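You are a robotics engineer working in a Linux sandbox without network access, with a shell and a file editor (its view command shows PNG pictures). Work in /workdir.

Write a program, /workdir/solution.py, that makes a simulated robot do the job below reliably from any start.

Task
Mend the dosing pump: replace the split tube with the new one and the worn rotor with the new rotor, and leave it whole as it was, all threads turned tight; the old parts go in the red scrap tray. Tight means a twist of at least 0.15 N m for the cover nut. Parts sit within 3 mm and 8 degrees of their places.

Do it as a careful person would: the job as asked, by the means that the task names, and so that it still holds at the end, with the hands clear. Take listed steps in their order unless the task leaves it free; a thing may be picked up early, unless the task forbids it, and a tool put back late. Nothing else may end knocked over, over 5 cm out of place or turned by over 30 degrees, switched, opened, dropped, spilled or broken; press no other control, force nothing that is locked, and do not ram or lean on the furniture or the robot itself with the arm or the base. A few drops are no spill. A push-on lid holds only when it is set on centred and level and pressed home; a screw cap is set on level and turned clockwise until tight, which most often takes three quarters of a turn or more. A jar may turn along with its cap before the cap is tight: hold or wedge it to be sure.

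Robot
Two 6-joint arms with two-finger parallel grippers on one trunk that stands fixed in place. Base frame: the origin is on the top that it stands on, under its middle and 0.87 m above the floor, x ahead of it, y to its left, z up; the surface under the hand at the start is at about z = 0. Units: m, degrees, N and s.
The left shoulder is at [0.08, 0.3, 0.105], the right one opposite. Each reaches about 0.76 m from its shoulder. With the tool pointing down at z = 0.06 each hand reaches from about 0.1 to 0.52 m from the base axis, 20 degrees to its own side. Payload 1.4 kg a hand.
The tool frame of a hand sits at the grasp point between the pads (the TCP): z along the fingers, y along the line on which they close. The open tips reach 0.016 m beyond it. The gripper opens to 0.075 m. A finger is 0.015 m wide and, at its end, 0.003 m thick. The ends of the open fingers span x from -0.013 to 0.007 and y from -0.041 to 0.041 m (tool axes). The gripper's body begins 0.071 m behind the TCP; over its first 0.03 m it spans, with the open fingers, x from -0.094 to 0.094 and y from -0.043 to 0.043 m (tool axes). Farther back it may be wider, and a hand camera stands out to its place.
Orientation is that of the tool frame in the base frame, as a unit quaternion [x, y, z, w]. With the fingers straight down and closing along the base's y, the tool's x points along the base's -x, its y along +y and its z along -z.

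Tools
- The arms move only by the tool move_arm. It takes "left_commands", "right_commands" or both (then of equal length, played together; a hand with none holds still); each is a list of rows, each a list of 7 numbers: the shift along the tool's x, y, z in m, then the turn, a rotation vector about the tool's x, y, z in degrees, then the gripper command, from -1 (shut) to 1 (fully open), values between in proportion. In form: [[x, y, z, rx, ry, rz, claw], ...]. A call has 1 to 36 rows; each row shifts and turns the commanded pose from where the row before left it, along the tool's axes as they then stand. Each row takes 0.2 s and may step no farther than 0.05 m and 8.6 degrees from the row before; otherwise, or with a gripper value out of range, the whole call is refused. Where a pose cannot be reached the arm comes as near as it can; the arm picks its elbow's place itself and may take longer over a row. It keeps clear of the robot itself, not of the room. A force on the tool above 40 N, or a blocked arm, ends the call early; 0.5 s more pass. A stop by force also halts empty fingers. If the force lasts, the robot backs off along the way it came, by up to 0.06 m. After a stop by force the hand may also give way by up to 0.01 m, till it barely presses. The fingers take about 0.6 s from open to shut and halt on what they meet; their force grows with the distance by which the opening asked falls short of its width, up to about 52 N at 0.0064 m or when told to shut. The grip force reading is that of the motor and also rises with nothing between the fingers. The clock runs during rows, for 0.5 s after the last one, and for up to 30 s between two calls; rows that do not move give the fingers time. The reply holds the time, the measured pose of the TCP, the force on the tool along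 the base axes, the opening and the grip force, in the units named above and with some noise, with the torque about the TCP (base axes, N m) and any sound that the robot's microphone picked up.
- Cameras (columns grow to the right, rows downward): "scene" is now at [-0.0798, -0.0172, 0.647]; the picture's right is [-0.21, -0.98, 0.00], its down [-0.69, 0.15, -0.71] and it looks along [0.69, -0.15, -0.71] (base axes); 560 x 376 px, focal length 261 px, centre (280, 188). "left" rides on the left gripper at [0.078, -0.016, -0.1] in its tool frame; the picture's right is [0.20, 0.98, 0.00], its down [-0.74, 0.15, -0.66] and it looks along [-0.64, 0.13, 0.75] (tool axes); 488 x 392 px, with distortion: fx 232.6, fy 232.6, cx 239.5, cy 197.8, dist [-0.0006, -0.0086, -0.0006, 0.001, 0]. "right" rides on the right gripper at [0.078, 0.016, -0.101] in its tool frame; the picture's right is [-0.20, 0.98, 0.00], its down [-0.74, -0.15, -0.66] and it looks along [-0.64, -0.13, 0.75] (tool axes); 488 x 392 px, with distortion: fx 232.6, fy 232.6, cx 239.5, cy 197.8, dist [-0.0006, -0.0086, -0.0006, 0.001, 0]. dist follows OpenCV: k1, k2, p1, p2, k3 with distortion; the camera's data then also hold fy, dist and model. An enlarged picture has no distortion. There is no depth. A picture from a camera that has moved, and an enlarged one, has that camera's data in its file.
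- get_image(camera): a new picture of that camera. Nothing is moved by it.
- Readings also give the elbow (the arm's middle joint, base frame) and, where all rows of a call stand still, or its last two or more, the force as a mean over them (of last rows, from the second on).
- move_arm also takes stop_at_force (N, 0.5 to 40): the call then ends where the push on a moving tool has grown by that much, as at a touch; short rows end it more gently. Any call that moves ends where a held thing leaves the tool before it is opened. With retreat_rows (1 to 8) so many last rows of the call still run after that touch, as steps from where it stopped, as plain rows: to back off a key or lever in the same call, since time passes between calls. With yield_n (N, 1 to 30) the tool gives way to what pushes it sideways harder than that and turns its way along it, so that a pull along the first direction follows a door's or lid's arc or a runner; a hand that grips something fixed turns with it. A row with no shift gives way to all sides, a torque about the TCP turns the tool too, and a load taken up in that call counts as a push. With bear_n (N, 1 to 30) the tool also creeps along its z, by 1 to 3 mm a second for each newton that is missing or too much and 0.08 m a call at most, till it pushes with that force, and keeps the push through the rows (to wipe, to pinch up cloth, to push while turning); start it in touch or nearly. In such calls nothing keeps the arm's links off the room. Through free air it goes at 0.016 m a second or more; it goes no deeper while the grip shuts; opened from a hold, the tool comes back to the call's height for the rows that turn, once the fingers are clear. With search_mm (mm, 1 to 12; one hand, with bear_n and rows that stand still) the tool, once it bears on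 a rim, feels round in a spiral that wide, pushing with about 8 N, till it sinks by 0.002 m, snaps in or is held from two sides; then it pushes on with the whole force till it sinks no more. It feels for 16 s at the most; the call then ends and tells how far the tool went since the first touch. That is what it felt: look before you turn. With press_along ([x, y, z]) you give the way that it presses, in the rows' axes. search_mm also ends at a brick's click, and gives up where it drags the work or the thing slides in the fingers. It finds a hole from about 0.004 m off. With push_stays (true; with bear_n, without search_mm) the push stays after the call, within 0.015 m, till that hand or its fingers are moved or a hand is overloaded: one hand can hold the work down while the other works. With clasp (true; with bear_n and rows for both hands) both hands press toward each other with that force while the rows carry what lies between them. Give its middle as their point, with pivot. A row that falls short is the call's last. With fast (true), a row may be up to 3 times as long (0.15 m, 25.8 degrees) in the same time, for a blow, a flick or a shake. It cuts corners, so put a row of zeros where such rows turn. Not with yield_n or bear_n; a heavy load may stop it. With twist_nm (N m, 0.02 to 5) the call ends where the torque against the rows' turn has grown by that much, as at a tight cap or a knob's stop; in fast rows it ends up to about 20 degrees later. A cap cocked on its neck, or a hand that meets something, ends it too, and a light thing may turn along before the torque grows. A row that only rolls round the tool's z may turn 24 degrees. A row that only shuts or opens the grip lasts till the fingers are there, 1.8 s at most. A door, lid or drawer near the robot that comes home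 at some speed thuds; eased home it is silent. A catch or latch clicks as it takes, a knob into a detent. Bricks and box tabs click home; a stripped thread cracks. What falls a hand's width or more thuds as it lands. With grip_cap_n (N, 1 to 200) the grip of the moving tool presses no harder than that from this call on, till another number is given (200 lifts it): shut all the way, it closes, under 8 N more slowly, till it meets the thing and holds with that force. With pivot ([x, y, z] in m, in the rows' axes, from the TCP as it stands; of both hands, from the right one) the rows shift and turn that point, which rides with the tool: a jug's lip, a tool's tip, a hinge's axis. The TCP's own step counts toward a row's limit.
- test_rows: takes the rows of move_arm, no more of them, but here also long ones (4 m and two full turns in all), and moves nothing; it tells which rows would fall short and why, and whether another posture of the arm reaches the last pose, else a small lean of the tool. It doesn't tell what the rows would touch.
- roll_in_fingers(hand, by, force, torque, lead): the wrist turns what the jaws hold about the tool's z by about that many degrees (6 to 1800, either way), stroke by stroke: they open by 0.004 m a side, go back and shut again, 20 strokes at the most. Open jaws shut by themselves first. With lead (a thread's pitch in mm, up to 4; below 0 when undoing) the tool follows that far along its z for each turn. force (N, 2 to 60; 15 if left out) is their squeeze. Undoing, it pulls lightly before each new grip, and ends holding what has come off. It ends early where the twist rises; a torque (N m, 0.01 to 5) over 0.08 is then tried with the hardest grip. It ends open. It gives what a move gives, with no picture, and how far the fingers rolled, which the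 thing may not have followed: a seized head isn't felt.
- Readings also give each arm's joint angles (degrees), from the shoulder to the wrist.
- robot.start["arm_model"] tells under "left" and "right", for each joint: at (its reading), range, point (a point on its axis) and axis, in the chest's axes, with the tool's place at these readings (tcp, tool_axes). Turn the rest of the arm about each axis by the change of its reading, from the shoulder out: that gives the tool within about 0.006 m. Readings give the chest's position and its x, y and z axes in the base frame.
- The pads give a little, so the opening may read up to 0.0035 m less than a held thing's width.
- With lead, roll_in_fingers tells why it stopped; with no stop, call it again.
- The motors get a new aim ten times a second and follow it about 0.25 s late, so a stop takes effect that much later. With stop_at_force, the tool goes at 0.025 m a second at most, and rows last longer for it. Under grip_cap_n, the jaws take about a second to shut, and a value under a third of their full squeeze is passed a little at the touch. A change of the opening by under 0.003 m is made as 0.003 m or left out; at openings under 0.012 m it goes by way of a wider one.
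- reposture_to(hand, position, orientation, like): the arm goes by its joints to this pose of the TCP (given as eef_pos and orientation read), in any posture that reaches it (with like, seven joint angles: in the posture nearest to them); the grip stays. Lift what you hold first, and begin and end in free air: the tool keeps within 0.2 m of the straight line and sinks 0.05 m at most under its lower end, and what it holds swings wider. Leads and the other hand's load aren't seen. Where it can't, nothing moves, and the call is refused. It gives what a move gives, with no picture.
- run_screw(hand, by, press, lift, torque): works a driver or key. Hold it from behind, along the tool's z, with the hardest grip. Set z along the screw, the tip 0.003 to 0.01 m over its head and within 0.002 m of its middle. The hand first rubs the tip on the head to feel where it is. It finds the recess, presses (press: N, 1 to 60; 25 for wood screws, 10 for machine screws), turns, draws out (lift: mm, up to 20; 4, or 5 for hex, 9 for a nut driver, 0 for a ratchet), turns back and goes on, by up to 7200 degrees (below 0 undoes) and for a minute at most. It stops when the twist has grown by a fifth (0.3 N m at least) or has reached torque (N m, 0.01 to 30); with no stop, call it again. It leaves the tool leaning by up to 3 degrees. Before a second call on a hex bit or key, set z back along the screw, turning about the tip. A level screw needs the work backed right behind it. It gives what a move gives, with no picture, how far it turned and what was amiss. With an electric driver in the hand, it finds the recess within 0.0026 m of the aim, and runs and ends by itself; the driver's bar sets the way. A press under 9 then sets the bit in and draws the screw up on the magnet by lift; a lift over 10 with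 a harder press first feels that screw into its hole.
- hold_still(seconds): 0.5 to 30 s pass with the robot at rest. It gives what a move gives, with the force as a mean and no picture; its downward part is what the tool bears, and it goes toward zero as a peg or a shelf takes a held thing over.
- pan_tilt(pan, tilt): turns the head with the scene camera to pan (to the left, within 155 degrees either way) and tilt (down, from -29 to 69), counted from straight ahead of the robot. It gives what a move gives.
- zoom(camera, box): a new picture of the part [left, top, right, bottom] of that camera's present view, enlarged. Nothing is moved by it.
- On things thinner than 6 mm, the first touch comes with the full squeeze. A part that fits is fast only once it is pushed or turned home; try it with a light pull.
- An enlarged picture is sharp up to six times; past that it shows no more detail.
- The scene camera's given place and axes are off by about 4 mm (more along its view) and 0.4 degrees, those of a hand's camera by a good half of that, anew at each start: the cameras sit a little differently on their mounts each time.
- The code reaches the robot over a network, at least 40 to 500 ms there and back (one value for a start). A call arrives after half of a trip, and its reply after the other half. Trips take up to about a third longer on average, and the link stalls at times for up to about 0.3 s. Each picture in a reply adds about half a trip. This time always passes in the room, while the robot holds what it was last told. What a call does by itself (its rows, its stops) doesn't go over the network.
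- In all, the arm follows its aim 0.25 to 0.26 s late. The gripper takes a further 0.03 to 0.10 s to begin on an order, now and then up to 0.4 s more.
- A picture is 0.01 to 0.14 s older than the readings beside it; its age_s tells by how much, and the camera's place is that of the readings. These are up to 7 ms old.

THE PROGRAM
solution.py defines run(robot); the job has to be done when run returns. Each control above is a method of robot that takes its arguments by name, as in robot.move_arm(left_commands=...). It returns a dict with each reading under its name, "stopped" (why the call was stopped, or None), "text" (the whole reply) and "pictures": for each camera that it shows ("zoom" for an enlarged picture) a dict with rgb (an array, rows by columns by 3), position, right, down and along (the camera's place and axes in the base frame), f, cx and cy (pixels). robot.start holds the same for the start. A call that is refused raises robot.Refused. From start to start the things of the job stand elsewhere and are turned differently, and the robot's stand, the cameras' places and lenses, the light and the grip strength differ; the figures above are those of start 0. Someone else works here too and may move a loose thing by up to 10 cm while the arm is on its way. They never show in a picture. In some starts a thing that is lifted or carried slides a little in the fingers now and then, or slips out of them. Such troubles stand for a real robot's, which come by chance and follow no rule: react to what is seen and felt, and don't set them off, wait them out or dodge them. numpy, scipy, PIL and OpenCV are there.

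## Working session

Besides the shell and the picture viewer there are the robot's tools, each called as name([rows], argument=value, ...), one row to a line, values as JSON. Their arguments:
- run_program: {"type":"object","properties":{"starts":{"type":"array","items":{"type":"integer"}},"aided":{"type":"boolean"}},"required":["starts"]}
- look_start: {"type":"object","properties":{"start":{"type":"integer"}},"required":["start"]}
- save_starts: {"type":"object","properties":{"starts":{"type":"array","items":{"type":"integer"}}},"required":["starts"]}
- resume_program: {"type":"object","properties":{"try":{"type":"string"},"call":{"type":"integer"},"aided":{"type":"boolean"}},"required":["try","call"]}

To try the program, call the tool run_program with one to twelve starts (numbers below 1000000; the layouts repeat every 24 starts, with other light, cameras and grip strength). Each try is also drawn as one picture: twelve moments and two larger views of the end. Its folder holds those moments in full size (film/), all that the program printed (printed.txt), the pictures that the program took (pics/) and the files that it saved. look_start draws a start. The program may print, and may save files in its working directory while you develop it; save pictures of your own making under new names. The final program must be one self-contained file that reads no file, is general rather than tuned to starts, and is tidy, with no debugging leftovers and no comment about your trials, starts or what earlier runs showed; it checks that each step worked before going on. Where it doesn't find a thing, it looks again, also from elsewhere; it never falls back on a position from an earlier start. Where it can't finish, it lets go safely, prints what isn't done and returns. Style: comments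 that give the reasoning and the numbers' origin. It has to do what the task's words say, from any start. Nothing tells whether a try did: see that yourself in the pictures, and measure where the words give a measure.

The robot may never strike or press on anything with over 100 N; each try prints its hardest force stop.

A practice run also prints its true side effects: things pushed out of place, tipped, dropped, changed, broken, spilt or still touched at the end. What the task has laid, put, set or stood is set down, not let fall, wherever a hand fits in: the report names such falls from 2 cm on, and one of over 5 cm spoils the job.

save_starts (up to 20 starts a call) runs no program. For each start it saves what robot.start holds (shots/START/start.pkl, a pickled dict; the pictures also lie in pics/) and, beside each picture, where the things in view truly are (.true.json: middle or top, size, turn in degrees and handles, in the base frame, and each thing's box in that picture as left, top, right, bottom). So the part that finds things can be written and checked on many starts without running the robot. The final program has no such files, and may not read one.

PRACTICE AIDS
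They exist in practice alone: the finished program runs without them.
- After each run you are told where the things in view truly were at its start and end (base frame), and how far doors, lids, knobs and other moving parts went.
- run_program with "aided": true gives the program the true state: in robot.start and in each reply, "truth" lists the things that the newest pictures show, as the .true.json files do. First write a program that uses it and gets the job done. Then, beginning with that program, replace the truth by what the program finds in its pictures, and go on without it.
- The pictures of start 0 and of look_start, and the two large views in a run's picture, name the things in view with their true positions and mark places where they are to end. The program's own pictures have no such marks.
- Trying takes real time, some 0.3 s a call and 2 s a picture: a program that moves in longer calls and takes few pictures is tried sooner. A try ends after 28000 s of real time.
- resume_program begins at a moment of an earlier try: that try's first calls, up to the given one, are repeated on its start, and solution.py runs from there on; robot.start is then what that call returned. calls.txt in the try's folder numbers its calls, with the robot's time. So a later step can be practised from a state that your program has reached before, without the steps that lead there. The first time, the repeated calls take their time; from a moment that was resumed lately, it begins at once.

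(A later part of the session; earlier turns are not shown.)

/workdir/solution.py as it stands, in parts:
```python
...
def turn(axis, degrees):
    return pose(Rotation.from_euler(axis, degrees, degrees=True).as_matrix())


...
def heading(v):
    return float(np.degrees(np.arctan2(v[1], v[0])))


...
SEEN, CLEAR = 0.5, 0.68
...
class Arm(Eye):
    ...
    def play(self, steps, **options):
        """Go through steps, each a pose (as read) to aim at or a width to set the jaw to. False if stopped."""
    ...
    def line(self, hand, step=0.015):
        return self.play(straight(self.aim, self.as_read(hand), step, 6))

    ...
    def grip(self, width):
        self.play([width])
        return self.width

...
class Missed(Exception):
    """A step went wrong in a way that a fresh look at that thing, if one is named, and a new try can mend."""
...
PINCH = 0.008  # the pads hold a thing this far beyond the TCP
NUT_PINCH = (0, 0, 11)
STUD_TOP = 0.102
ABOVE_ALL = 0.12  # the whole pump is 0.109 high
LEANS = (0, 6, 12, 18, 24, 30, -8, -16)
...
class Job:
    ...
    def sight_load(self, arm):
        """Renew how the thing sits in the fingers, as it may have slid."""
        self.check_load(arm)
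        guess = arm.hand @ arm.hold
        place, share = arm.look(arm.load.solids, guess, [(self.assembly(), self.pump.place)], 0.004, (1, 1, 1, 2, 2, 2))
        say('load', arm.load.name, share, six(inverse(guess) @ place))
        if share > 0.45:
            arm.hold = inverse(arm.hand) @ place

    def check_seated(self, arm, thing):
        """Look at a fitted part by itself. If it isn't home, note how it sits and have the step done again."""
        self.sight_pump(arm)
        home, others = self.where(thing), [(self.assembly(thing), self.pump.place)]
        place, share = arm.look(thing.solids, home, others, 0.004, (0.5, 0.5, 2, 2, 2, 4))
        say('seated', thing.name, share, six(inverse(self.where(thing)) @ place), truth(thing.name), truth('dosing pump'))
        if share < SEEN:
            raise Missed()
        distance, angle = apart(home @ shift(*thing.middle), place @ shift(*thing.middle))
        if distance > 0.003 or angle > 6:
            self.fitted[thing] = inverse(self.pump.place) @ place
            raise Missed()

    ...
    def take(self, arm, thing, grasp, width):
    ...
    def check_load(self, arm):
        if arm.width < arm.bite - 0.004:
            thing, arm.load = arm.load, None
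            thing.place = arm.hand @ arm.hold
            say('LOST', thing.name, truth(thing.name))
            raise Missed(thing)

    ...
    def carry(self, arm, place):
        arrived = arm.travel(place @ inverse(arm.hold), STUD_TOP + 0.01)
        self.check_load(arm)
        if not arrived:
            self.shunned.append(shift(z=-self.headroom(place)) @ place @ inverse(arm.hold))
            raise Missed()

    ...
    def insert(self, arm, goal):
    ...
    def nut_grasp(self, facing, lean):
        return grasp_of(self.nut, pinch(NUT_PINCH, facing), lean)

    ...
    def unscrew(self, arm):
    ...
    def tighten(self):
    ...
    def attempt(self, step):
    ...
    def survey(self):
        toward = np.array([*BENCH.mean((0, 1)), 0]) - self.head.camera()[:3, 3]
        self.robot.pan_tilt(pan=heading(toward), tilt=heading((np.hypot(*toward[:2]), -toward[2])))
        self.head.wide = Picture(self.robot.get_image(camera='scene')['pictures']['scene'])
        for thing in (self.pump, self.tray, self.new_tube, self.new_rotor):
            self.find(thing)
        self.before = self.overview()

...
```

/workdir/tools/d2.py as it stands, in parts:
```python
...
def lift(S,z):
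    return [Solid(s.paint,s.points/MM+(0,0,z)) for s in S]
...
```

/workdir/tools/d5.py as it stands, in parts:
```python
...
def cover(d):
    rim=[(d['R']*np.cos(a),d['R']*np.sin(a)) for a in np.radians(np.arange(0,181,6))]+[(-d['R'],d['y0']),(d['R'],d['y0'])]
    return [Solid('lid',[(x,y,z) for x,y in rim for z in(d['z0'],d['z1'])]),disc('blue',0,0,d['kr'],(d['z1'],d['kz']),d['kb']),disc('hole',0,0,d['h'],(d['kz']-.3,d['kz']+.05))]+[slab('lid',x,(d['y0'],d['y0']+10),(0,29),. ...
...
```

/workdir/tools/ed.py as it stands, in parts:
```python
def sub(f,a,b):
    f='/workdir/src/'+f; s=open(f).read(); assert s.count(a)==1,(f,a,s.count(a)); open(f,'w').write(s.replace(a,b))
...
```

```bash
cd /workdir; sed -n 300,720p src/g_job.py
```

```text
                if self.serves(thing, goal, *way):
                    return *way, goal
        return None

    # Taking and leaving -----------------------------------------------------------------------

    def reach_round(self, arm, thing, grasp, width):
        """Bring the open fingers round a thing, looking again on the way down."""
        self.get_ready(arm)
        arm.grip(min(OPEN, width + 0.02))
        start = self.where(thing)
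        just_over = moved(start, thing.points)[:, 2].max() - (start @ grasp @ shift(z=PINCH))[2, 3] + 0.012
        across = (start @ grasp)[:3, 1]
        away = (UP - across * across[2]) / (1 - across[2] ** 2)  # upward, but square to the way the fingers close
        for height, reach in ((max(self.headroom(start), just_over + 0.01), 0.03), (just_over, 0.004), (0, 0.004)):
            start = self.where(thing)
            hand = shift(*away * height) @ start @ grasp
            if not (arm.travel(hand, ABOVE_ALL) if height > just_over else arm.settle(hand)):
                self.shunned.append(start @ grasp)
                raise Missed()
            self.sight(arm, thing, reach)
            if apart(start, self.where(thing))[0] > reach + 0.005:  # it has been moved
                raise Missed()
        arm.settle(self.where(thing) @ grasp)

    def take(self, arm, thing, grasp, width):
        if abs(arm.grip(0) - width) > 0.004:
            raise Missed(thing)
        thing.place = self.where(thing)
        self.fitted.pop(thing, None)
        arm.load, arm.hold, arm.bite = thing, inverse(arm.hand) @ thing.place, arm.width
        arm.hold[1, 3] -= (arm.hold @ grasp @ shift(z=PINCH))[1, 3]  # the fingers centre what they close on
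        arm.line(shift(z=self.headroom(thing.place)) @ arm.as_true(arm.aim), step=0.006)
        say('lifted', thing.name, arm.lag(), arm.width, truth(thing.name))
        self.check_load(arm)

    def check_load(self, arm):
        if arm.width < arm.bite - 0.004:
            thing, arm.load = arm.load, None
            thing.place = arm.hand @ arm.hold
            say('LOST', thing.name, truth(thing.name))
            raise Missed(thing)

    def let_go(self, arm):
        """Ease the push, open just enough to clear the thing, and rise."""
        arm.line(shift(z=arm.lag() - 0.002) @ arm.as_true(arm.aim))
        thing, arm.load = arm.load, None
        thing.place = arm.hand @ arm.hold
        arm.grip(min(OPEN, arm.bite + 0.016))
        arm.line(shift(z=max(self.headroom(thing.place), 0.03)) @ arm.hand, step=0.01)

    def carry(self, arm, place):
        arrived = arm.travel(place @ inverse(arm.hold), STUD_TOP + 0.01)
        self.check_load(arm)
        if not arrived:
            self.shunned.append(shift(z=-self.headroom(place)) @ place @ inverse(arm.hold))
            raise Missed()

    def set_down(self, arm, goal, base=None):
        """Lower the load by feel; base is the thing that it goes into, which gets a last look."""
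        thing = arm.load
        self.carry(arm, shift(z=0.045) @ goal)
        self.sight_load(arm)
        if base:
            within = inverse(base.place) @ goal
            self.sight(arm, base, 0.025)
            goal = base.place @ within
        if not arm.settle(shift(z=0.012) @ goal @ inverse(arm.hold), 0.0015):
            self.shunned.append(goal @ inverse(arm.hold))
            raise Missed()
        arm.touch_down(0.036)
        self.check_load(arm)
        self.let_go(arm)
        self.sight(arm, thing, 0.008)
        say('set', thing.name, six(inverse(goal) @ thing.place), truth(thing.name))

    # Fitting parts ----------------------------------------------------------------------------

    def over_seat(self, arm, seat, height):
        return self.pump.place @ shift(z=height) @ seat @ inverse(arm.hold)

    def off_seat(self, arm, seat):
        return inverse(self.pump.place @ seat) @ arm.hand @ arm.hold

    def line_up(self, arm, seat, height):
        """Look at the pump and the load, and correct, until there is little left to correct."""
        for reach in (0.012, 0.004, 0.004, 0.004):
            self.sight_pump(arm, reach)
            self.sight_load(arm)
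            off = self.off_seat(arm, seat)
            say('line up', height, six(off))
            arm.settle(self.over_seat(arm, seat, height), 0.5 * MM)
            if np.hypot(*off[:2, 3]) < 0.0015 and apart(off, np.eye(4))[1] < 1:
                break

    def sink(self, arm, seat, height):
        """Ease the load down to a height above its seat. True if it got there.

        Each step aims 4 mm lower, about 3 N for these soft arms, and adds sideways what the last one
        missed. A load that is caught would stick if it were dragged, so it hops from try to try, along
        a spiral of up to 2.5 mm and turned to and fro by up to 3.5 degrees.
        """
        trim, caught = np.zeros(2), 0
        level = self.off_seat(arm, seat)[2, 3]
        while caught < 30:
            far = np.sqrt(caught / 30)
            aside = 0.0025 * far * np.array([np.cos(caught * 0.9), np.sin(caught * 0.9)])
            target = self.over_seat(arm, shift(*aside) @ seat, max(level - 0.004, height - 0.002) - 0.003 * far)
            target[:3, :3] = turn('z', 3.5 * far * np.sin(caught * 2))[:3, :3] @ target[:3, :3]
            hop = [0.007 + 0.003 * far] * 2 if caught > 1 else []
            arm.play([arm.as_read(shift(*trim, up) @ target) for up in (*hop, 0)])
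            self.check_load(arm)
            trim = np.clip(trim + (target - arm.hand)[:2, 3], -0.005, 0.005)
            now = self.off_seat(arm, seat)[2, 3]
            say('  sink', caught, six(self.off_seat(arm, seat)), trim * 1000)
            if now < height + 0.002:
                say('sunk', height, caught)
                return True
            level, caught = (now, 0) if now < level - 0.001 else (level, caught + 1)
        say('CAUGHT', height, level)
        return False

    def lower_in(self, arm, seat, end=0.0):
        """From above the stud through each gate down to end, above the seat. True if it got there."""
        thing = arm.load
        over = self.headroom(self.pump.place @ seat)
        self.carry(arm, self.pump.place @ shift(z=over) @ seat)
        if over > thing.gates[0, 0] + 0.01:
            self.line_up(arm, seat, over)
            arm.line(self.over_seat(arm, seat, thing.gates[0, 0]), step=0.005)
        for (gate, back), below in zip(thing.gates, [*thing.gates[1:, 0], end]):
            self.line_up(arm, shift(y=back) @ seat, gate)
            if not self.sink(arm, shift(y=back) @ seat, below):
                return False
        return True

    def insert(self, arm, goal):
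        thing, seat = arm.load, inverse(self.pump.place) @ goal
        if not self.lower_in(arm, seat):
            raise Missed()
        arm.line(shift(z=-0.008) @ arm.as_true(arm.aim), step=0.004)  # press it home with about 7 N
        self.let_go(arm)
        self.fitted[thing] = seat
        self.check_seated(arm, thing)

    # The nut ----------------------------------------------------------------------------------

    def turner(self):
        """The arm nearer to the pump; in doubt the one on the scrap tray's side, where the bench is free."""
        between = 0.75 * self.pump.place[:3, 3] + 0.25 * self.tray.place[:3, 3]
        return min(self.arms, key=lambda arm: np.linalg.norm(between - arm.foot))

    def nut_grasp(self, facing, lean):
        return grasp_of(self.nut, pinch(NUT_PINCH, facing), lean)

    def on_nut(self, facing, lean, height):
        return self.pump.place @ NUT_SEAT @ shift(z=height) @ self.nut_grasp(facing, lean)

    def stroke(self, arm):
        """The longest anticlockwise turn on the nut that the wrist allows without much lean.

        The nut stands up to 7 mm above its seat while it turns, and is tried by a pull at the last heading.
        """
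        ahead = arm.bearing(self.pump.place[:3, 3]) - heading(self.pump.place[:3, 0])

        def end(lean, side, height):
            reached = takewhile(lambda facing: arm.spare(self.on_nut(facing, lean, height)) > 4,
                                ahead + side * np.arange(4, 113, 8))
            return [ahead, *reached][-1]

        strokes = [Stroke(lean, end(lean, -1, 0.008), end(lean, 1, 0.022)) for lean in range(0, 26, 4)]
        return max(strokes, key=lambda stroke: stroke.last - stroke.first - 1.6 * stroke.lean)

    def nut_height(self):
        return self.fitted[self.nut][2, 3] - NUT_SEAT[2, 3]

    def facing(self, arm, stroke):
        """The hand's present heading on the nut, counted like those of the stroke."""
        middle = (stroke.first + stroke.last) / 2
        return middle + wrap(heading((inverse(self.pump.place) @ arm.hand)[:3, 1]) - 90 - middle)

    def arc(self, arm, stroke, end, step):
        """Steps round the nut from the present heading to end."""
        start = self.facing(arm, stroke)
        return [arm.as_read(self.on_nut(facing, stroke.lean, self.nut_height()))
                for facing in np.linspace(start, end, int(abs(end - start) / step) + 2)[1:]]

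    def turned_nut(self, degrees):
        """Keep count of how high the nut stands: its thread rises 1 mm in a turn."""
        self.fitted[self.nut] = NUT_SEAT @ shift(z=np.clip(self.nut_height() + degrees / 360 * MM, 0, 0.007))

    def reach_nut(self, arm):
        self.get_ready(arm)
        lean, first, last = stroke = self.stroke(arm)
        say('stroke', lean, last - first)
        self.reach_round(arm, self.nut, self.nut_grasp((first + last) / 2, lean), 0.029)
        return stroke

    def grip_nut(self, arm, stroke, facing, look):
        """Open, go round to a heading and shut there. The pump creeps a little, so look at times."""
        arm.play([0.044, *self.arc(arm, stroke, facing, 20)], fast=True)
        for higher in (0, 0.002, 0.004):  # too low, the fingers shut on the cover's knob
            if look or higher:
                self.sight_pump(arm)
            arm.settle(self.on_nut(facing, stroke.lean, self.nut_height() + higher), 0.0012)
            if abs(arm.grip(0) - 0.029) < 0.004:
                return
            say('MISSED grip', arm.width)
            arm.grip(0.044)
        raise Missed(self.pump)

    def comes_off(self, arm):
        """Try the nut by aiming 10 mm higher, which the soft arm turns into a pull of 7 N at most.

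        The arm's give can look like a rise, so a likely one is pulled farther and measured against the pump.
        """
        level, start = arm.reading[2, 3], shift(z=arm.lag()) @ arm.aim
        arm.play([shift(z=0.005) @ start, shift(z=0.01) @ start])
        say('pull', arm.reading[2, 3] - level, arm.width, truth('cover nut'), truth('dosing pump'))
        if arm.reading[2, 3] - level > 0.0035:
            arm.play([shift(z=0.014) @ start])
            self.sight_pump(arm)
            height = self.off_seat(arm, NUT_SEAT)[2, 3]
            say('PULLED', height, truth('cover nut'), truth('dosing pump'))
            if height > 0.0115:
                return True
        arm.play([shift(z=0.005) @ start, start])
        return False

    def unscrew(self, arm):
        lean, first, last = stroke = self.reach_nut(arm)
        arm.hold = inverse(self.nut_grasp(last, lean))
        for count in range(30):
            self.grip_nut(arm, stroke, first, count % 3 == 0)
            self.turned_nut(last - first)
            arm.play(self.arc(arm, stroke, last, 16), fast=True)
            if self.comes_off(arm):
                del self.fitted[self.nut]
                arm.load, arm.bite = self.nut, 0.029
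                return self.check_load(arm)
        raise Trouble('the nut does not come off')

    def start_thread(self, arm):
        """Set the nut on the stud, 6 mm above its seat, and turn it under a light push until it holds."""
        _, first, last = self.stroke(arm)
        seats = [NUT_SEAT @ turn('z', facing - heading(inverse(arm.hold)[:3, 1]) + 90)
                 for facing in np.arange(last, first - 1, -8)]
        if not self.lower_in(arm, seats[0], 0.006):
            raise Missed()
        arm.line(self.over_seat(arm, seats[0], 0.001))
        arm.play([arm.as_read(self.over_seat(arm, seat, 0.001)) for seat in seats[1:]], twist_nm=TIGHT)
        self.check_load(arm)
        if self.comes_off(arm):
            raise Missed()
        self.let_go(arm)
        self.fitted[self.nut] = NUT_SEAT @ shift(z=0.006)

    def turn_in(self, arm, stroke):
        """One clockwise stroke. True once the nut is tight.

        A stop on torque can come from the joints' friction too. So from there it goes on by 3 degrees
        at a time, reading the twist at rest, and after 48 degrees without a rise it speeds up again.
        """
        self.turned_nut(stroke.first - stroke.last)
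        for _ in range(6):
            if self.facing(arm, stroke) < stroke.first + 10 \
                    or arm.play(self.arc(arm, stroke, stroke.first, 8), twist_nm=0.25):
                break
            for step in self.arc(arm, stroke, stroke.first, 3)[:16]:
                arm.play([step])
                say('cinch', arm.twist, truth('cover nut'), truth('dosing pump'))
                if arm.twist > TIGHT:
                    return True
        return False

    def tighten(self):
        arm = self.turner()
        stroke = self.reach_nut(arm)
        for count in range(30):
            self.grip_nut(arm, stroke, stroke.last, count % 3 == 0)
            say('tighten', count, arm.twist, arm.width, truth('cover nut'), truth('dosing pump'))
            if self.turn_in(arm, stroke):
                self.fitted[self.nut] = NUT_SEAT
                arm.grip(0.044)
                arm.line(shift(z=0.025) @ arm.hand)
                return self.check_seated(arm, self.nut)
        raise Trouble('the nut does not get tight')

    # The steps --------------------------------------------------------------------------------

    def move(self, thing, goals, finish, leans=LEANS):
        """Take a thing, unless it is held, to one of the places that goals() lists, and finish there."""
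        for _ in range(3):
            aims, arm, start = goals(), self.holder(thing), self.where(thing)
            ways = [(arm, inverse(arm.hold), arm.bite)] if arm else self.grasps(thing, start, [start], leans)
            plan = direct = self.plan(thing, ways, aims)
            if aims and not direct:
                # The wrist can't turn that far or the arm can't reach: set it down between and take it anew.
                onward = self.grasps(thing, self.attitude(thing), aims[:24], leans)
                stops = self.free_spots(thing, moved(start, thing.middle), self.attitude(thing))
                plan = self.plan(thing, ways, [stop for stop in stops if self.plan(thing, onward, [stop])])
            if not plan:
                break
            arm, grasp, width, goal = plan
            say('plan', thing.name, arm.name, round(heading(grasp[:3, 1]) - 90), round(180 - tilt(self.where(thing) @ grasp)), round(180 - tilt(goal @ grasp)), width, six(goal), bool(direct))
            if arm.load is None:
                self.reach_round(arm, thing, grasp, width)
                self.take(arm, thing, grasp, width)
            if direct:
                return finish(arm, goal)
            self.set_down(arm, goal)
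        raise Trouble('the %s is out of reach' % thing.name)

    def back_off(self, arm):
        """Open fingers that carry nothing, and rise straight up clear of everything."""
        if arm.load is None and arm.jaw == 0:
            arm.grip(min(OPEN, arm.width + 0.016))
        rise = STUD_TOP + 0.006 - moved(arm.hand, arm.lowest())[:, 2].min()
        if rise > 0:
            arm.line(shift(z=rise) @ arm.hand, step=0.006)

    def attempt(self, step):
        for _ in range(12):
            try:
                return step()
            except Missed as missed:
                say('MISSED', missed.thing and missed.thing.name, ' < '.join(f.name for f in __import__('traceback').extract_tb(sys.exc_info()[2])[:1:-1]), missed.thing and truth(missed.thing.name))
                for arm in self.arms:
                    self.back_off(arm)
                if missed.thing:
                    self.find(self.pump if missed.thing in self.fitted else missed.thing)
        raise Trouble('it went wrong again and again')

    def survey(self):
        toward = np.array([*BENCH.mean((0, 1)), 0]) - self.head.camera()[:3, 3]
        self.robot.pan_tilt(pan=heading(toward), tilt=heading((np.hypot(*toward[:2]), -toward[2])))
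        self.head.wide = Picture(self.robot.get_image(camera='scene')['pictures']['scene'])
        for thing in (self.pump, self.tray, self.new_tube, self.new_rotor):
            self.find(thing)
        self.before = self.overview()

    def set_upright(self, thing):
        """Roll a thing that has fallen over by leaning the hand one way to take it and the other to leave it.

        The hand's body allows 66 degrees, and the thing drops the rest of a quarter turn by itself.
        """
        place = self.where(thing)
        if tilt(place) > TIPPED:
            rolled = min((place @ turn('x', roll) for roll in (66, -66)), key=tilt)
            self.move(thing, lambda: self.free_spots(thing, moved(place, thing.middle), rolled), self.set_down,
                      (0, 12, -12, 24, 30, 36, 42, -24, -28, -32))
            raise Missed(thing)

    def lay_by(self, thing):
        """The handiest place for what comes off the pump is 18 cm beside it, toward the arm that works there."""
        beside = self.pump.place[:3, 3] + (0, np.copysign(0.18, self.turner().foot[1]), 0)
        self.move(thing, lambda: self.free_spots(thing, beside, self.attitude(thing)), self.set_down)

    def take_off(self, thing):
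        if thing is self.nut and thing in self.fitted:
            self.unscrew(self.turner())
        self.set_upright(thing)
        self.lay_by(thing)

    def scrap(self, thing):
        self.move(thing, lambda: self.scrap_spots(thing), lambda arm, goal: self.set_down(arm, goal, self.tray))
        if not self.in_tray(thing, thing.place):
            raise Missed(thing)

    def put_in(self, thing):
        self.set_upright(thing)
        self.move(thing, lambda: self.seats(thing), self.insert)

    def put_nut_on(self):
        self.set_upright(self.nut)
        self.move(self.nut, lambda: self.seats(self.nut), lambda arm, _: self.start_thread(arm),
                  leans=[self.stroke(self.turner()).lean])

    def steps(self):
        return [('look over the bench', self.survey),
                ('take the nut off', lambda: self.take_off(self.nut)),
                ('take the cover off', lambda: self.take_off(self.cover)),
                ('scrap the worn rotor', lambda: self.scrap(self.old_rotor)),
                ('scrap the split tube', lambda: self.scrap(self.old_tube)),
                ('fit the new tube', lambda: self.put_in(self.new_tube)),
                ('fit the new rotor', lambda: self.put_in(self.new_rotor)),
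                ('put the cover on', lambda: self.put_in(self.cover)),
                ('put the nut on', self.put_nut_on),
                ('tighten the nut', self.tighten)]

    def clear(self, arm):
        """Leave a hand empty and out of the way. What it can't lay by, it lowers until something bears it."""
        if arm.load:
            with suppress(Exception):
                self.lay_by(arm.load)
        if arm.load:
            arm.touch_down(arm.hand[2, 3])
            self.let_go(arm)
        self.back_off(arm)
        self.park(arm)


def run(robot):
    job = Job(robot)
    steps = job.steps()
    try:
        while steps:
            checkpoint(job, steps)
            job.attempt(steps[0][1])
            del steps[0]
        print('The pump is mended, and the old parts are in the scrap tray.')
    except Exception as trouble:  # whatever it is, the hands still have to be cleared
        say('CRASH', ' < '.join('%s:%d' % (f.name, f.lineno) for f in __import__('traceback').extract_tb(sys.exc_info()[2])[::-1]), repr(trouble))
        print('Stopped: %s. Not done: %s.' % (trouble, ', '.join(name for name, _ in steps)))
    for arm in job.arms:
        try:
            job.clear(arm)
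        except Exception as trouble:
            print('The %s arm could not be parked: %s.' % (arm.name, trouble))
```

```bash
cd /workdir; cp -r src old/src_r27; cat tools/ed.py; cd tools; python3 - <<'P'
from ed import *
sub(g,'''NUT_PINCH = (0, 0, 11)
STUD_TOP = 0.102
''','''NUT_PINCH = (0, 0, 11)  # mm, high enough for the fingertips to clear the cover's knob
NUT_WIDTH = 0.029
OFF_NUT = 0.044  # an opening that passes round the nut, and the 38 mm knob below it
STUD_TOP = 0.102  # as in the pump's model
''')
sub(g,"self.nut_grasp((first + last) / 2, lean), 0.029)","self.nut_grasp((first + last) / 2, lean), NUT_WIDTH)")
sub(g,"arm.play([0.044, *self.arc","arm.play([OFF_NUT, *self.arc")
sub(g,"if abs(arm.grip(0) - 0.029) < 0.004:","if abs(arm.grip(0) - NUT_WIDTH) < 0.004:")
sub(g,"""            arm.grip(0.044)
        raise Missed(self.pump)""","""            arm.grip(OFF_NUT)
        raise Missed(self.pump)""")
sub(g,"arm.load, arm.bite = self.nut, 0.029","arm.load, arm.bite = self.nut, NUT_WIDTH")
sub(g,"""                arm.grip(0.044)
                arm.line(""","""                arm.grip(OFF_NUT)
                arm.line(""")
sub(g,"if height > 0.0115:","if height > 0.0115:  # the stud ends 11 mm above the nut's seat")
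sub(g,"        if share > 0.45:\n            arm.hold","        if share > SEEN - 0.05:  # the fingers' shadow dulls some edges; without a fit, the last one stands\n            arm.hold")
sub(g,"""        The nut stands up to 7 mm above its seat while it turns, and is tried by a pull at the last heading.
""","""        The nut stands up to 7 mm above its seat while it turns, and is tried by a pull at the last heading.
        A leaning hand holds it less well, so each degree of lean has to gain 1.6 degrees of turn.
""")
sub(g,"""    def take(self, arm, thing, grasp, width):
""","""    def take(self, arm, thing, grasp, width):
        \"\"\"Shut and lift. The pads' give reads up to 3.5 mm short, so a width within 4 mm is the right one.\"\"\"
""")
sub(g,"""    def check_load(self, arm):
""","""    def check_load(self, arm):
        \"\"\"Fingers that have closed beyond their first bite have lost what they held.\"\"\"
""")
sub(g,"""    def carry(self, arm, place):
""","""    def carry(self, arm, place):
        \"\"\"Take the load to a place, passing 1 cm over the pump's stud.\"\"\"
""")
sub(g,"""    def unscrew(self, arm):
""","""    def unscrew(self, arm):
        \"\"\"Stroke by stroke, with a pull after each, so that the nut is in the fingers when it comes free.\"\"\"
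""")
sub(g,"""    def attempt(self, step):
""","""    def attempt(self, step):
        \"\"\"Each step goes on from what is known, so after a miss it is enough to look and begin it again.\"\"\"
""")
sub(g,"""    def survey(self):
""","""    def survey(self):
        \"\"\"Aim the head at the middle of the bench and find what lies there.\"\"\"
""")
sub(g,"""    def insert(self, arm, goal):
""","""    def insert(self, arm, goal):
        \"\"\"Lower the load onto its seat, press it, let go and check it.\"\"\"
""")
sub(g,"""    def tighten(self):
""","""    def tighten(self):
        \"\"\"A rise of the twist counts as tight only if the nut is then seen down on the cover.\"\"\"
""")
sub(g,"        if distance > 0.003 or angle > 6:\n","        if distance > 0.003 or angle > 6:  # the job allows 3 mm and 8 degrees\n")
P
cd /workdir; tools/final.sh; cp solution.py old/final_a.py
```

```text
def sub(f,a,b):
    f='/workdir/src/'+f; s=open(f).read(); assert s.count(a)==1,(f,a,s.count(a)); open(f,'w').write(s.replace(a,b))
def between(f,a,b,new):
    f='/workdir/src/'+f; s=open(f).read(); assert s.count(a)==1,(f,a,s.count(a)); i=s.index(a); j=s.index(b,i+1) if b else len(s); open(f,'w').write(s[:i]+new+s[j:])
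g='g_job.py'; e='e_arm.py'; t='f_things.py'; d='d_fit.py'
1541 lines []
```

run_program(starts=[144,145,146,147,148,149,150,151,152,153,154,155], aided=false)

```text
start 144: the program ran to its end; ended at 790 s after 544 calls; force stops 0; side effects: none; picture: runs/028_start144/film.png
truly, at the start (base frame, m): dosing pump middle [0.334, -0.061, 0.051], turned -63.0 degrees; new tube middle [0.363, 0.189, 0.021], turned -17.0 degrees; new rotor middle [0.267, 0.274, 0.016], turned -123.0 degrees; pump cover middle [0.344, -0.056, 0.069], turned -63.0 degrees; cover nut middle [0.34, -0.058, 0.1], turned -63.0 degrees; split tube middle [0.325, -0.066, 0.063], turned -63.0 degrees; worn rotor middle [0.34, -0.058, 0.058], turned -63.0 degrees; red scrap tray top [0.435, -0.29, 0.004], turned -107.0 degrees; scrap tray middle [0.435, -0.29, 0.016], turned -107.0 degrees; spares tray middle [0.347, 0.194, 0.006], turned -91.0 degrees; pump leaflet middle [0.772, 0.038, 0.133], turned -103.0 degrees
truly, at the end (base frame, m): dosing pump middle [0.334, -0.061, 0.051], turned -63.0 degrees; new tube middle [0.326, -0.066, 0.063], turned -63.0 degrees; new rotor middle [0.34, -0.058, 0.058], turned 117.0 degrees; pump cover middle [0.344, -0.057, 0.069], turned -63.0 degrees; cover nut middle [0.34, -0.058, 0.1], turned -99.0 degrees; split tube middle [0.407, -0.281, 0.021], turned 69.0 degrees; worn rotor middle [0.494, -0.308, 0.016], turned 70.0 degrees; red scrap tray top [0.435, -0.291, 0.004], turned -107.0 degrees; scrap tray middle [0.435, -0.291, 0.016], turned -107.0 degrees; spares tray middle [0.347, 0.194, 0.006], turned -91.0 degrees
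The pump is mended, and the old parts are in the scrap tray.

start 145: the program ran to its end; ended at 766 s after 656 calls; force stops 0; side effects: none; picture: runs/028_start145/film.png
truly, at the start (base frame, m): dosing pump middle [0.364, -0.018, 0.051], turned -105.0 degrees; new tube middle [0.391, 0.214, 0.021], turned 144.0 degrees; new rotor middle [0.268, 0.255, 0.016], turned -53.0 degrees; pump cover middle [0.374, -0.02, 0.069], turned -105.0 degrees; cover nut middle [0.37, -0.019, 0.1], turned -105.0 degrees; split tube middle [0.354, -0.015, 0.063], turned -105.0 degrees; worn rotor middle [0.37, -0.019, 0.058], turned -105.0 degrees; red scrap tray top [0.399, -0.257, 0.004], turned -88.0 degrees; scrap tray middle [0.399, -0.257, 0.016], turned -88.0 degrees; spares tray middle [0.381, 0.252, 0.006], turned -97.0 degrees; pump leaflet middle [0.753, 0.066, 0.133], turned -108.0 degrees
truly, at the end (base frame, m): dosing pump middle [0.364, -0.018, 0.051], turned -105.0 degrees; new tube middle [0.355, -0.015, 0.063], turned -105.0 degrees; new rotor middle [0.37, -0.019, 0.058], turned -105.0 degrees; pump cover middle [0.374, -0.021, 0.069], turned -105.0 degrees; cover nut middle [0.37, -0.019, 0.1], turned 56.0 degrees; split tube middle [0.368, -0.261, 0.021], turned 77.0 degrees; worn rotor middle [0.461, -0.257, 0.016], turned -102.0 degrees; red scrap tray top [0.399, -0.257, 0.004], turned -88.0 degrees; spares tray middle [0.381, 0.252, 0.006], turned -97.0 degrees; scrap tray middle [0.399, -0.257, 0.016], turned -88.0 degrees
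The pump is mended, and the old parts are in the scrap tray.

start 146: the program ran to its end; ended at 715 s after 589 calls; force stops 0; side effects: none; picture: runs/028_start146/film.png
truly, at the start (base frame, m): dosing pump middle [0.311, -0.075, 0.051], turned -60.0 degrees; new tube middle [0.297, 0.185, 0.021], turned 11.0 degrees; new rotor middle [0.393, 0.165, 0.016], turned 39.0 degrees; pump cover middle [0.32, -0.069, 0.069], turned -60.0 degrees; cover nut middle [0.316, -0.072, 0.1], turned -60.0 degrees; split tube middle [0.302, -0.08, 0.063], turned -60.0 degrees; worn rotor middle [0.316, -0.072, 0.058], turned -60.0 degrees; red scrap tray top [0.468, -0.304, 0.004], turned -83.0 degrees; scrap tray middle [0.468, -0.304, 0.016], turned -83.0 degrees; spares tray middle [0.334, 0.211, 0.006], turned -94.0 degrees; pump leaflet middle [0.782, -0.102, 0.133], turned -78.0 degrees
truly, at the end (base frame, m): dosing pump middle [0.311, -0.074, 0.051], turned -60.0 degrees; new tube middle [0.302, -0.08, 0.063], turned -60.0 degrees; new rotor middle [0.317, -0.071, 0.058], turned -60.0 degrees; pump cover middle [0.321, -0.069, 0.069], turned -61.0 degrees; cover nut middle [0.316, -0.071, 0.1], turned -31.0 degrees; split tube middle [0.501, -0.301, 0.021], turned -84.0 degrees; worn rotor middle [0.41, -0.313, 0.016], turned 97.0 degrees; red scrap tray top [0.469, -0.304, 0.004], turned -83.0 degrees; spares tray middle [0.334, 0.211, 0.006], turned -94.0 degrees; scrap tray middle [0.469, -0.304, 0.016], turned -83.0 degrees
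The pump is mended, and the old parts are in the scrap tray.

start 147: the program ran to its end; ended at 948 s after 578 calls; force stops 0; side effects: none; picture: runs/028_start147/film.png
truly, at the start (base frame, m): dosing pump middle [0.364, -0.062, 0.051], turned -93.0 degrees; new tube middle [0.391, 0.171, 0.021], turned 32.0 degrees; new rotor middle [0.422, 0.291, 0.016], turned 155.0 degrees; pump cover middle [0.374, -0.063, 0.069], turned -93.0 degrees; cover nut middle [0.37, -0.063, 0.1], turned -93.0 degrees; split tube middle [0.353, -0.062, 0.063], turned -93.0 degrees; worn rotor middle [0.37, -0.063, 0.058], turned -93.0 degrees; red scrap tray top [0.436, -0.287, 0.004], turned -88.0 degrees; scrap tray middle [0.436, -0.287, 0.016], turned -88.0 degrees; spares tray middle [0.346, 0.201, 0.006], turned -98.0 degrees; pump leaflet middle [0.698, 0.022, 0.133], turned -95.0 degrees
truly, at the end (base frame, m): dosing pump middle [0.364, -0.062, 0.051], turned -93.0 degrees; new tube middle [0.353, -0.062, 0.063], turned -94.0 degrees; new rotor middle [0.369, -0.063, 0.058], turned 87.0 degrees; pump cover middle [0.374, -0.064, 0.069], turned -95.0 degrees; cover nut middle [0.37, -0.063, 0.1], turned -38.0 degrees; split tube middle [0.405, -0.29, 0.021], turned 88.0 degrees; worn rotor middle [0.498, -0.285, 0.016], turned 88.0 degrees; red scrap tray top [0.436, -0.287, 0.004], turned -88.0 degrees; scrap tray middle [0.436, -0.287, 0.016], turned -88.0 degrees; spares tray middle [0.346, 0.201, 0.006], turned -98.0 degrees
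The pump is mended, and the old parts are in the scrap tray.

start 148: the program ran to its end; ended at 794 s after 563 calls; force stops 0; side effects: none; picture: runs/028_start148/film.png
truly, at the start (base frame, m): dosing pump middle [0.275, -0.027, 0.051], turned -119.0 degrees; new tube middle [0.376, 0.24, 0.021], turned 33.0 degrees; new rotor middle [0.282, 0.341, 0.016], turned 8.0 degrees; pump cover middle [0.284, -0.033, 0.069], turned -119.0 degrees; cover nut middle [0.28, -0.03, 0.1], turned -119.0 degrees; split tube middle [0.266, -0.022, 0.063], turned -119.0 degrees; worn rotor middle [0.28, -0.03, 0.058], turned -119.0 degrees; red scrap tray top [0.389, -0.263, 0.004], turned -79.0 degrees; scrap tray middle [0.389, -0.263, 0.016], turned -79.0 degrees; spares tray middle [0.31, 0.241, 0.006], turned -81.0 degrees; pump leaflet middle [0.756, -0.059, 0.133], turned -72.0 degrees
truly, at the end (base frame, m): dosing pump middle [0.275, -0.027, 0.051], turned -119.0 degrees; new tube middle [0.267, -0.023, 0.063], turned -119.0 degrees; new rotor middle [0.281, -0.03, 0.058], turned 60.0 degrees; pump cover middle [0.285, -0.033, 0.069], turned -119.0 degrees; cover nut middle [0.28, -0.03, 0.1], turned -62.0 degrees; split tube middle [0.376, -0.269, 0.021], turned 12.0 degrees; worn rotor middle [0.45, -0.256, 0.016], turned 102.0 degrees; red scrap tray top [0.389, -0.263, 0.004], turned -79.0 degrees; scrap tray middle [0.389, -0.263, 0.016], turned -79.0 degrees; spares tray middle [0.31, 0.241, 0.006], turned -81.0 degrees
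The pump is mended, and the old parts are in the scrap tray.

start 149: the program ran to its end; ended at 639 s after 530 calls; force stops 0; side effects: none; picture: runs/028_start149/film.png
truly, at the start (base frame, m): dosing pump middle [0.222, -0.012, 0.051], turned -112.0 degrees; new tube middle [0.429, 0.31, 0.021], turned -176.0 degrees; new rotor middle [0.27, 0.202, 0.016], turned -55.0 degrees; pump cover middle [0.232, -0.016, 0.069], turned -112.0 degrees; cover nut middle [0.228, -0.014, 0.1], turned -112.0 degrees; split tube middle [0.213, -0.008, 0.063], turned -112.0 degrees; worn rotor middle [0.228, -0.014, 0.058], turned -112.0 degrees; red scrap tray top [0.486, -0.152, 0.004], turned -67.0 degrees; spares tray middle [0.335, 0.248, 0.006], turned -90.0 degrees; scrap tray middle [0.486, -0.152, 0.016], turned -67.0 degrees; pump leaflet middle [0.748, 0.1, 0.133], turned -94.0 degrees
truly, at the end (base frame, m): dosing pump middle [0.222, -0.012, 0.051], turned -112.0 degrees; new tube middle [0.213, -0.009, 0.063], turned -112.0 degrees; new rotor middle [0.228, -0.014, 0.058], turned -112.0 degrees; pump cover middle [0.232, -0.017, 0.069], turned -113.0 degrees; cover nut middle [0.228, -0.014, 0.1], turned -74.0 degrees; split tube middle [0.514, -0.143, 0.021], turned -59.0 degrees; worn rotor middle [0.43, -0.177, 0.016], turned 121.0 degrees; red scrap tray top [0.486, -0.152, 0.004], turned -67.0 degrees; spares tray middle [0.335, 0.248, 0.006], turned -90.0 degrees; scrap tray middle [0.486, -0.152, 0.016], turned -67.0 degrees
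The pump is mended, and the old parts are in the scrap tray.

start 150: the program ran to its end; ended at 764 s after 527 calls; force stops 0; side effects: none; picture: runs/028_start150/film.png
truly, at the start (base frame, m): dosing pump middle [0.311, -0.062, 0.051], turned -87.0 degrees; new tube middle [0.331, 0.256, 0.021], turned -89.0 degrees; new rotor middle [0.331, 0.173, 0.016], turned -143.0 degrees; pump cover middle [0.322, -0.061, 0.069], turned -87.0 degrees; cover nut middle [0.317, -0.061, 0.1], turned -87.0 degrees; split tube middle [0.301, -0.062, 0.063], turned -87.0 degrees; worn rotor middle [0.317, -0.061, 0.058], turned -87.0 degrees; red scrap tray top [0.455, -0.285, 0.004], turned -102.0 degrees; scrap tray middle [0.455, -0.285, 0.016], turned -102.0 degrees; spares tray middle [0.298, 0.193, 0.006], turned -89.0 degrees; pump leaflet middle [0.723, 0.034, 0.133], turned -89.0 degrees
truly, at the end (base frame, m): dosing pump middle [0.311, -0.062, 0.051], turned -87.0 degrees; new tube middle [0.301, -0.062, 0.063], turned -87.0 degrees; new rotor middle [0.317, -0.062, 0.058], turned 93.0 degrees; pump cover middle [0.322, -0.062, 0.069], turned -87.0 degrees; cover nut middle [0.317, -0.061, 0.1], turned 81.0 degrees; split tube middle [0.425, -0.28, 0.021], turned 81.0 degrees; worn rotor middle [0.517, -0.296, 0.016], turned 81.0 degrees; red scrap tray top [0.455, -0.285, 0.004], turned -102.0 degrees; scrap tray middle [0.455, -0.285, 0.016], turned -102.0 degrees; spares tray middle [0.298, 0.193, 0.006], turned -89.0 degrees
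The pump is mended, and the old parts are in the scrap tray.

start 151: the program ran to its end; ended at 732 s after 527 calls; force stops 0; side effects: none; picture: runs/028_start151/film.png
truly, at the start (base frame, m): dosing pump middle [0.224, -0.065, 0.051], turned -55.0 degrees; new tube middle [0.399, 0.257, 0.021], turned 65.0 degrees; new rotor middle [0.286, 0.168, 0.016], turned -136.0 degrees; pump cover middle [0.233, -0.059, 0.069], turned -55.0 degrees; cover nut middle [0.229, -0.062, 0.1], turned -55.0 degrees; split tube middle [0.216, -0.071, 0.063], turned -55.0 degrees; worn rotor middle [0.229, -0.062, 0.058], turned -55.0 degrees; red scrap tray top [0.415, -0.283, 0.004], turned -94.0 degrees; scrap tray middle [0.415, -0.283, 0.016], turned -94.0 degrees; spares tray middle [0.368, 0.212, 0.006], turned -91.0 degrees; pump leaflet middle [0.669, -0.135, 0.133], turned -89.0 degrees
truly, at the end (base frame, m): dosing pump middle [0.222, -0.065, 0.051], turned -56.0 degrees; new tube middle [0.213, -0.071, 0.063], turned -57.0 degrees; new rotor middle [0.226, -0.061, 0.058], turned 123.0 degrees; pump cover middle [0.23, -0.06, 0.069], turned -56.0 degrees; cover nut middle [0.227, -0.061, 0.1], turned -12.0 degrees; split tube middle [0.387, -0.284, 0.021], turned 93.0 degrees; worn rotor middle [0.474, -0.289, 0.016], turned 92.0 degrees; red scrap tray top [0.415, -0.283, 0.004], turned -94.0 degrees; spares tray middle [0.368, 0.212, 0.006], turned -91.0 degrees; scrap tray middle [0.415, -0.283, 0.016], turned -94.0 degrees
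The pump is mended, and the old parts are in the scrap tray.

start 152: the program ran to its end; ended at 734 s after 517 calls; force stops 0; side effects: none; picture: runs/028_start152/film.png
truly, at the start (base frame, m): dosing pump middle [0.279, -0.047, 0.051], turned -79.0 degrees; new tube middle [0.417, 0.203, 0.021], turned -135.0 degrees; new rotor middle [0.291, 0.249, 0.016], turned -109.0 degrees; pump cover middle [0.289, -0.045, 0.069], turned -79.0 degrees; cover nut middle [0.285, -0.046, 0.1], turned -79.0 degrees; split tube middle [0.269, -0.049, 0.063], turned -79.0 degrees; worn rotor middle [0.285, -0.046, 0.058], turned -79.0 degrees; red scrap tray top [0.432, -0.296, 0.004], turned -91.0 degrees; scrap tray middle [0.432, -0.296, 0.016], turned -91.0 degrees; spares tray middle [0.358, 0.22, 0.006], turned -91.0 degrees; pump leaflet middle [0.7, 0.027, 0.133], turned -96.0 degrees
truly, at the end (base frame, m): dosing pump middle [0.279, -0.047, 0.051], turned -79.0 degrees; new tube middle [0.269, -0.05, 0.063], turned -79.0 degrees; new rotor middle [0.285, -0.047, 0.058], turned 101.0 degrees; pump cover middle [0.289, -0.046, 0.069], turned -79.0 degrees; cover nut middle [0.285, -0.046, 0.1], turned -48.0 degrees; split tube middle [0.403, -0.295, 0.021], turned 100.0 degrees; worn rotor middle [0.493, -0.296, 0.016], turned 100.0 degrees; red scrap tray top [0.432, -0.296, 0.004], turned -91.0 degrees; scrap tray middle [0.432, -0.296, 0.016], turned -91.0 degrees; spares tray middle [0.358, 0.22, 0.006], turned -91.0 degrees
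The pump is mended, and the old parts are in the scrap tray.

start 153: the program ran to its end; ended at 766 s after 523 calls; force stops 0; side effects: none; picture: runs/028_start153/film.png
truly, at the start (base frame, m): dosing pump middle [0.224, 0.004, 0.051], turned -106.0 degrees; new tube middle [0.359, 0.225, 0.021], turned -13.0 degrees; new rotor middle [0.252, 0.258, 0.016], turned 68.0 degrees; pump cover middle [0.234, 0.001, 0.069], turned -106.0 degrees; cover nut middle [0.229, 0.002, 0.1], turned -106.0 degrees; split tube middle [0.214, 0.007, 0.063], turned -106.0 degrees; worn rotor middle [0.229, 0.002, 0.058], turned -106.0 degrees; red scrap tray top [0.355, -0.255, 0.004], turned -96.0 degrees; spares tray middle [0.369, 0.257, 0.006], turned -93.0 degrees; scrap tray middle [0.355, -0.255, 0.016], turned -96.0 degrees; pump leaflet middle [0.749, 0.041, 0.133], turned -69.0 degrees
truly, at the end (base frame, m): dosing pump middle [0.224, 0.004, 0.051], turned -106.0 degrees; new tube middle [0.214, 0.006, 0.063], turned -106.0 degrees; new rotor middle [0.23, 0.002, 0.058], turned -106.0 degrees; pump cover middle [0.234, 0.001, 0.069], turned -106.0 degrees; cover nut middle [0.23, 0.002, 0.1], turned -167.0 degrees; split tube middle [0.326, -0.25, 0.021], turned 97.0 degrees; worn rotor middle [0.418, -0.262, 0.016], turned 98.0 degrees; red scrap tray top [0.355, -0.255, 0.004], turned -96.0 degrees; spares tray middle [0.369, 0.257, 0.006], turned -93.0 degrees; scrap tray middle [0.355, -0.255, 0.016], turned -96.0 degrees
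The pump is mended, and the old parts are in the scrap tray.

start 154: the program ran to its end; ended at 897 s after 614 calls; force stops 0; side effects: none; picture: runs/028_start154/film.png
truly, at the start (base frame, m): dosing pump middle [0.391, -0.026, 0.051], turned -70.0 degrees; new tube middle [0.349, 0.217, 0.021], turned 57.0 degrees; new rotor middle [0.477, 0.201, 0.016], turned 110.0 degrees; pump cover middle [0.401, -0.022, 0.069], turned -70.0 degrees; cover nut middle [0.396, -0.023, 0.1], turned -70.0 degrees; split tube middle [0.381, -0.029, 0.063], turned -70.0 degrees; worn rotor middle [0.396, -0.023, 0.058], turned -70.0 degrees; red scrap tray top [0.345, -0.255, 0.004], turned -79.0 degrees; spares tray middle [0.378, 0.231, 0.006], turned -84.0 degrees; scrap tray middle [0.345, -0.255, 0.016], turned -79.0 degrees; pump leaflet middle [0.717, 0.068, 0.133], turned -101.0 degrees
truly, at the end (base frame, m): dosing pump middle [0.39, -0.025, 0.051], turned -70.0 degrees; new tube middle [0.38, -0.028, 0.063], turned -71.0 degrees; new rotor middle [0.396, -0.023, 0.058], turned 109.0 degrees; pump cover middle [0.399, -0.021, 0.069], turned -71.0 degrees; cover nut middle [0.395, -0.023, 0.1], turned 172.0 degrees; split tube middle [0.317, -0.261, 0.021], turned 91.0 degrees; worn rotor middle [0.405, -0.246, 0.016], turned 91.0 degrees; red scrap tray top [0.345, -0.255, 0.004], turned -79.0 degrees; scrap tray middle [0.345, -0.255, 0.016], turned -79.0 degrees; spares tray middle [0.378, 0.231, 0.006], turned -84.0 degrees
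The pump is mended, and the old parts are in the scrap tray.

start 155: the program ran to its end; ended at 724 s after 593 calls; force stops 0; side effects: none; picture: runs/028_start155/film.png
truly, at the start (base frame, m): dosing pump middle [0.278, -0.076, 0.051], turned -86.0 degrees; new tube middle [0.469, 0.175, 0.021], turned -163.0 degrees; new rotor middle [0.385, 0.299, 0.016], turned -13.0 degrees; pump cover middle [0.288, -0.075, 0.069], turned -86.0 degrees; cover nut middle [0.284, -0.075, 0.1], turned -86.0 degrees; split tube middle [0.267, -0.077, 0.063], turned -86.0 degrees; worn rotor middle [0.284, -0.075, 0.058], turned -86.0 degrees; red scrap tray top [0.353, -0.316, 0.004], turned -96.0 degrees; scrap tray middle [0.353, -0.316, 0.016], turned -96.0 degrees; spares tray middle [0.376, 0.196, 0.006], turned -89.0 degrees; pump leaflet middle [0.714, 0.038, 0.133], turned -102.0 degrees
truly, at the end (base frame, m): dosing pump middle [0.278, -0.075, 0.051], turned -86.0 degrees; new tube middle [0.268, -0.076, 0.063], turned -86.0 degrees; new rotor middle [0.284, -0.075, 0.058], turned -86.0 degrees; pump cover middle [0.288, -0.075, 0.069], turned -86.0 degrees; cover nut middle [0.284, -0.075, 0.1], turned -35.0 degrees; split tube middle [0.323, -0.315, 0.021], turned 88.0 degrees; worn rotor middle [0.413, -0.327, 0.016], turned 89.0 degrees; red scrap tray top [0.353, -0.316, 0.004], turned -96.0 degrees; scrap tray middle [0.353, -0.316, 0.016], turned -96.0 degrees; spares tray middle [0.376, 0.196, 0.006], turned -89.0 degrees
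The pump is mended, and the old parts are in the scrap tray.
```

View /workdir/runs/028_start147/film.png

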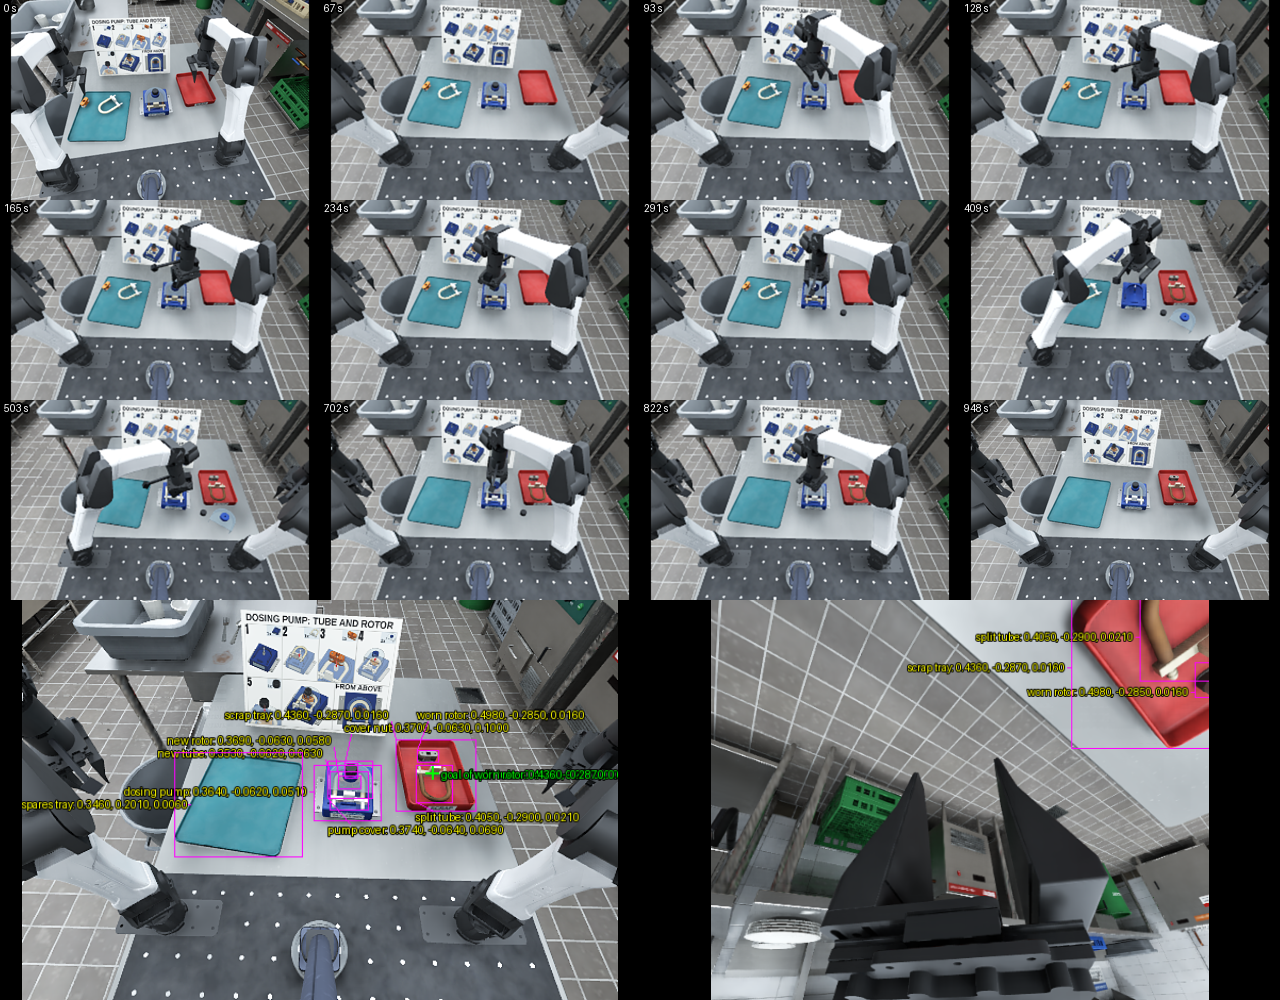

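```bash
cd /workdir; ls runs/028_start147; ls runs/028_start147/pics | wc -l; cat runs/028_start147/printed.txt; tail -20 runs/028_start147/calls.txt | cut -c1-220; ls runs/028_start147/film
```

```text
calls.txt
film
film.png
pics
printed.txt
solution.py
236
The pump is mended, and the old parts are in the scrap tray.
559 915.0 s move_arm
560 921.4 s move_arm
561 924.8 s move_arm
562 925.1 s zoom
563 926.9 s move_arm
564 928.1 s move_arm
565 930.2 s move_arm
566 931.2 s move_arm
567 932.2 s move_arm
568 933.2 s move_arm
569 934.2 s move_arm
570 935.2 s move_arm
571 936.2 s move_arm
572 937.2 s move_arm
573 938.4 s move_arm
574 939.5 s move_arm
575 939.8 s zoom
576 941.1 s zoom
577 946.4 s move_arm
578 947.4 s move_arm
00_0s.png
01_67s.png
02_93s.png
03_128s.png
04_165s.png
05_234s.png
06_291s.png
07_409s.png
08_503s.png
09_702s.png
10_822s.png
11_948s.png
```

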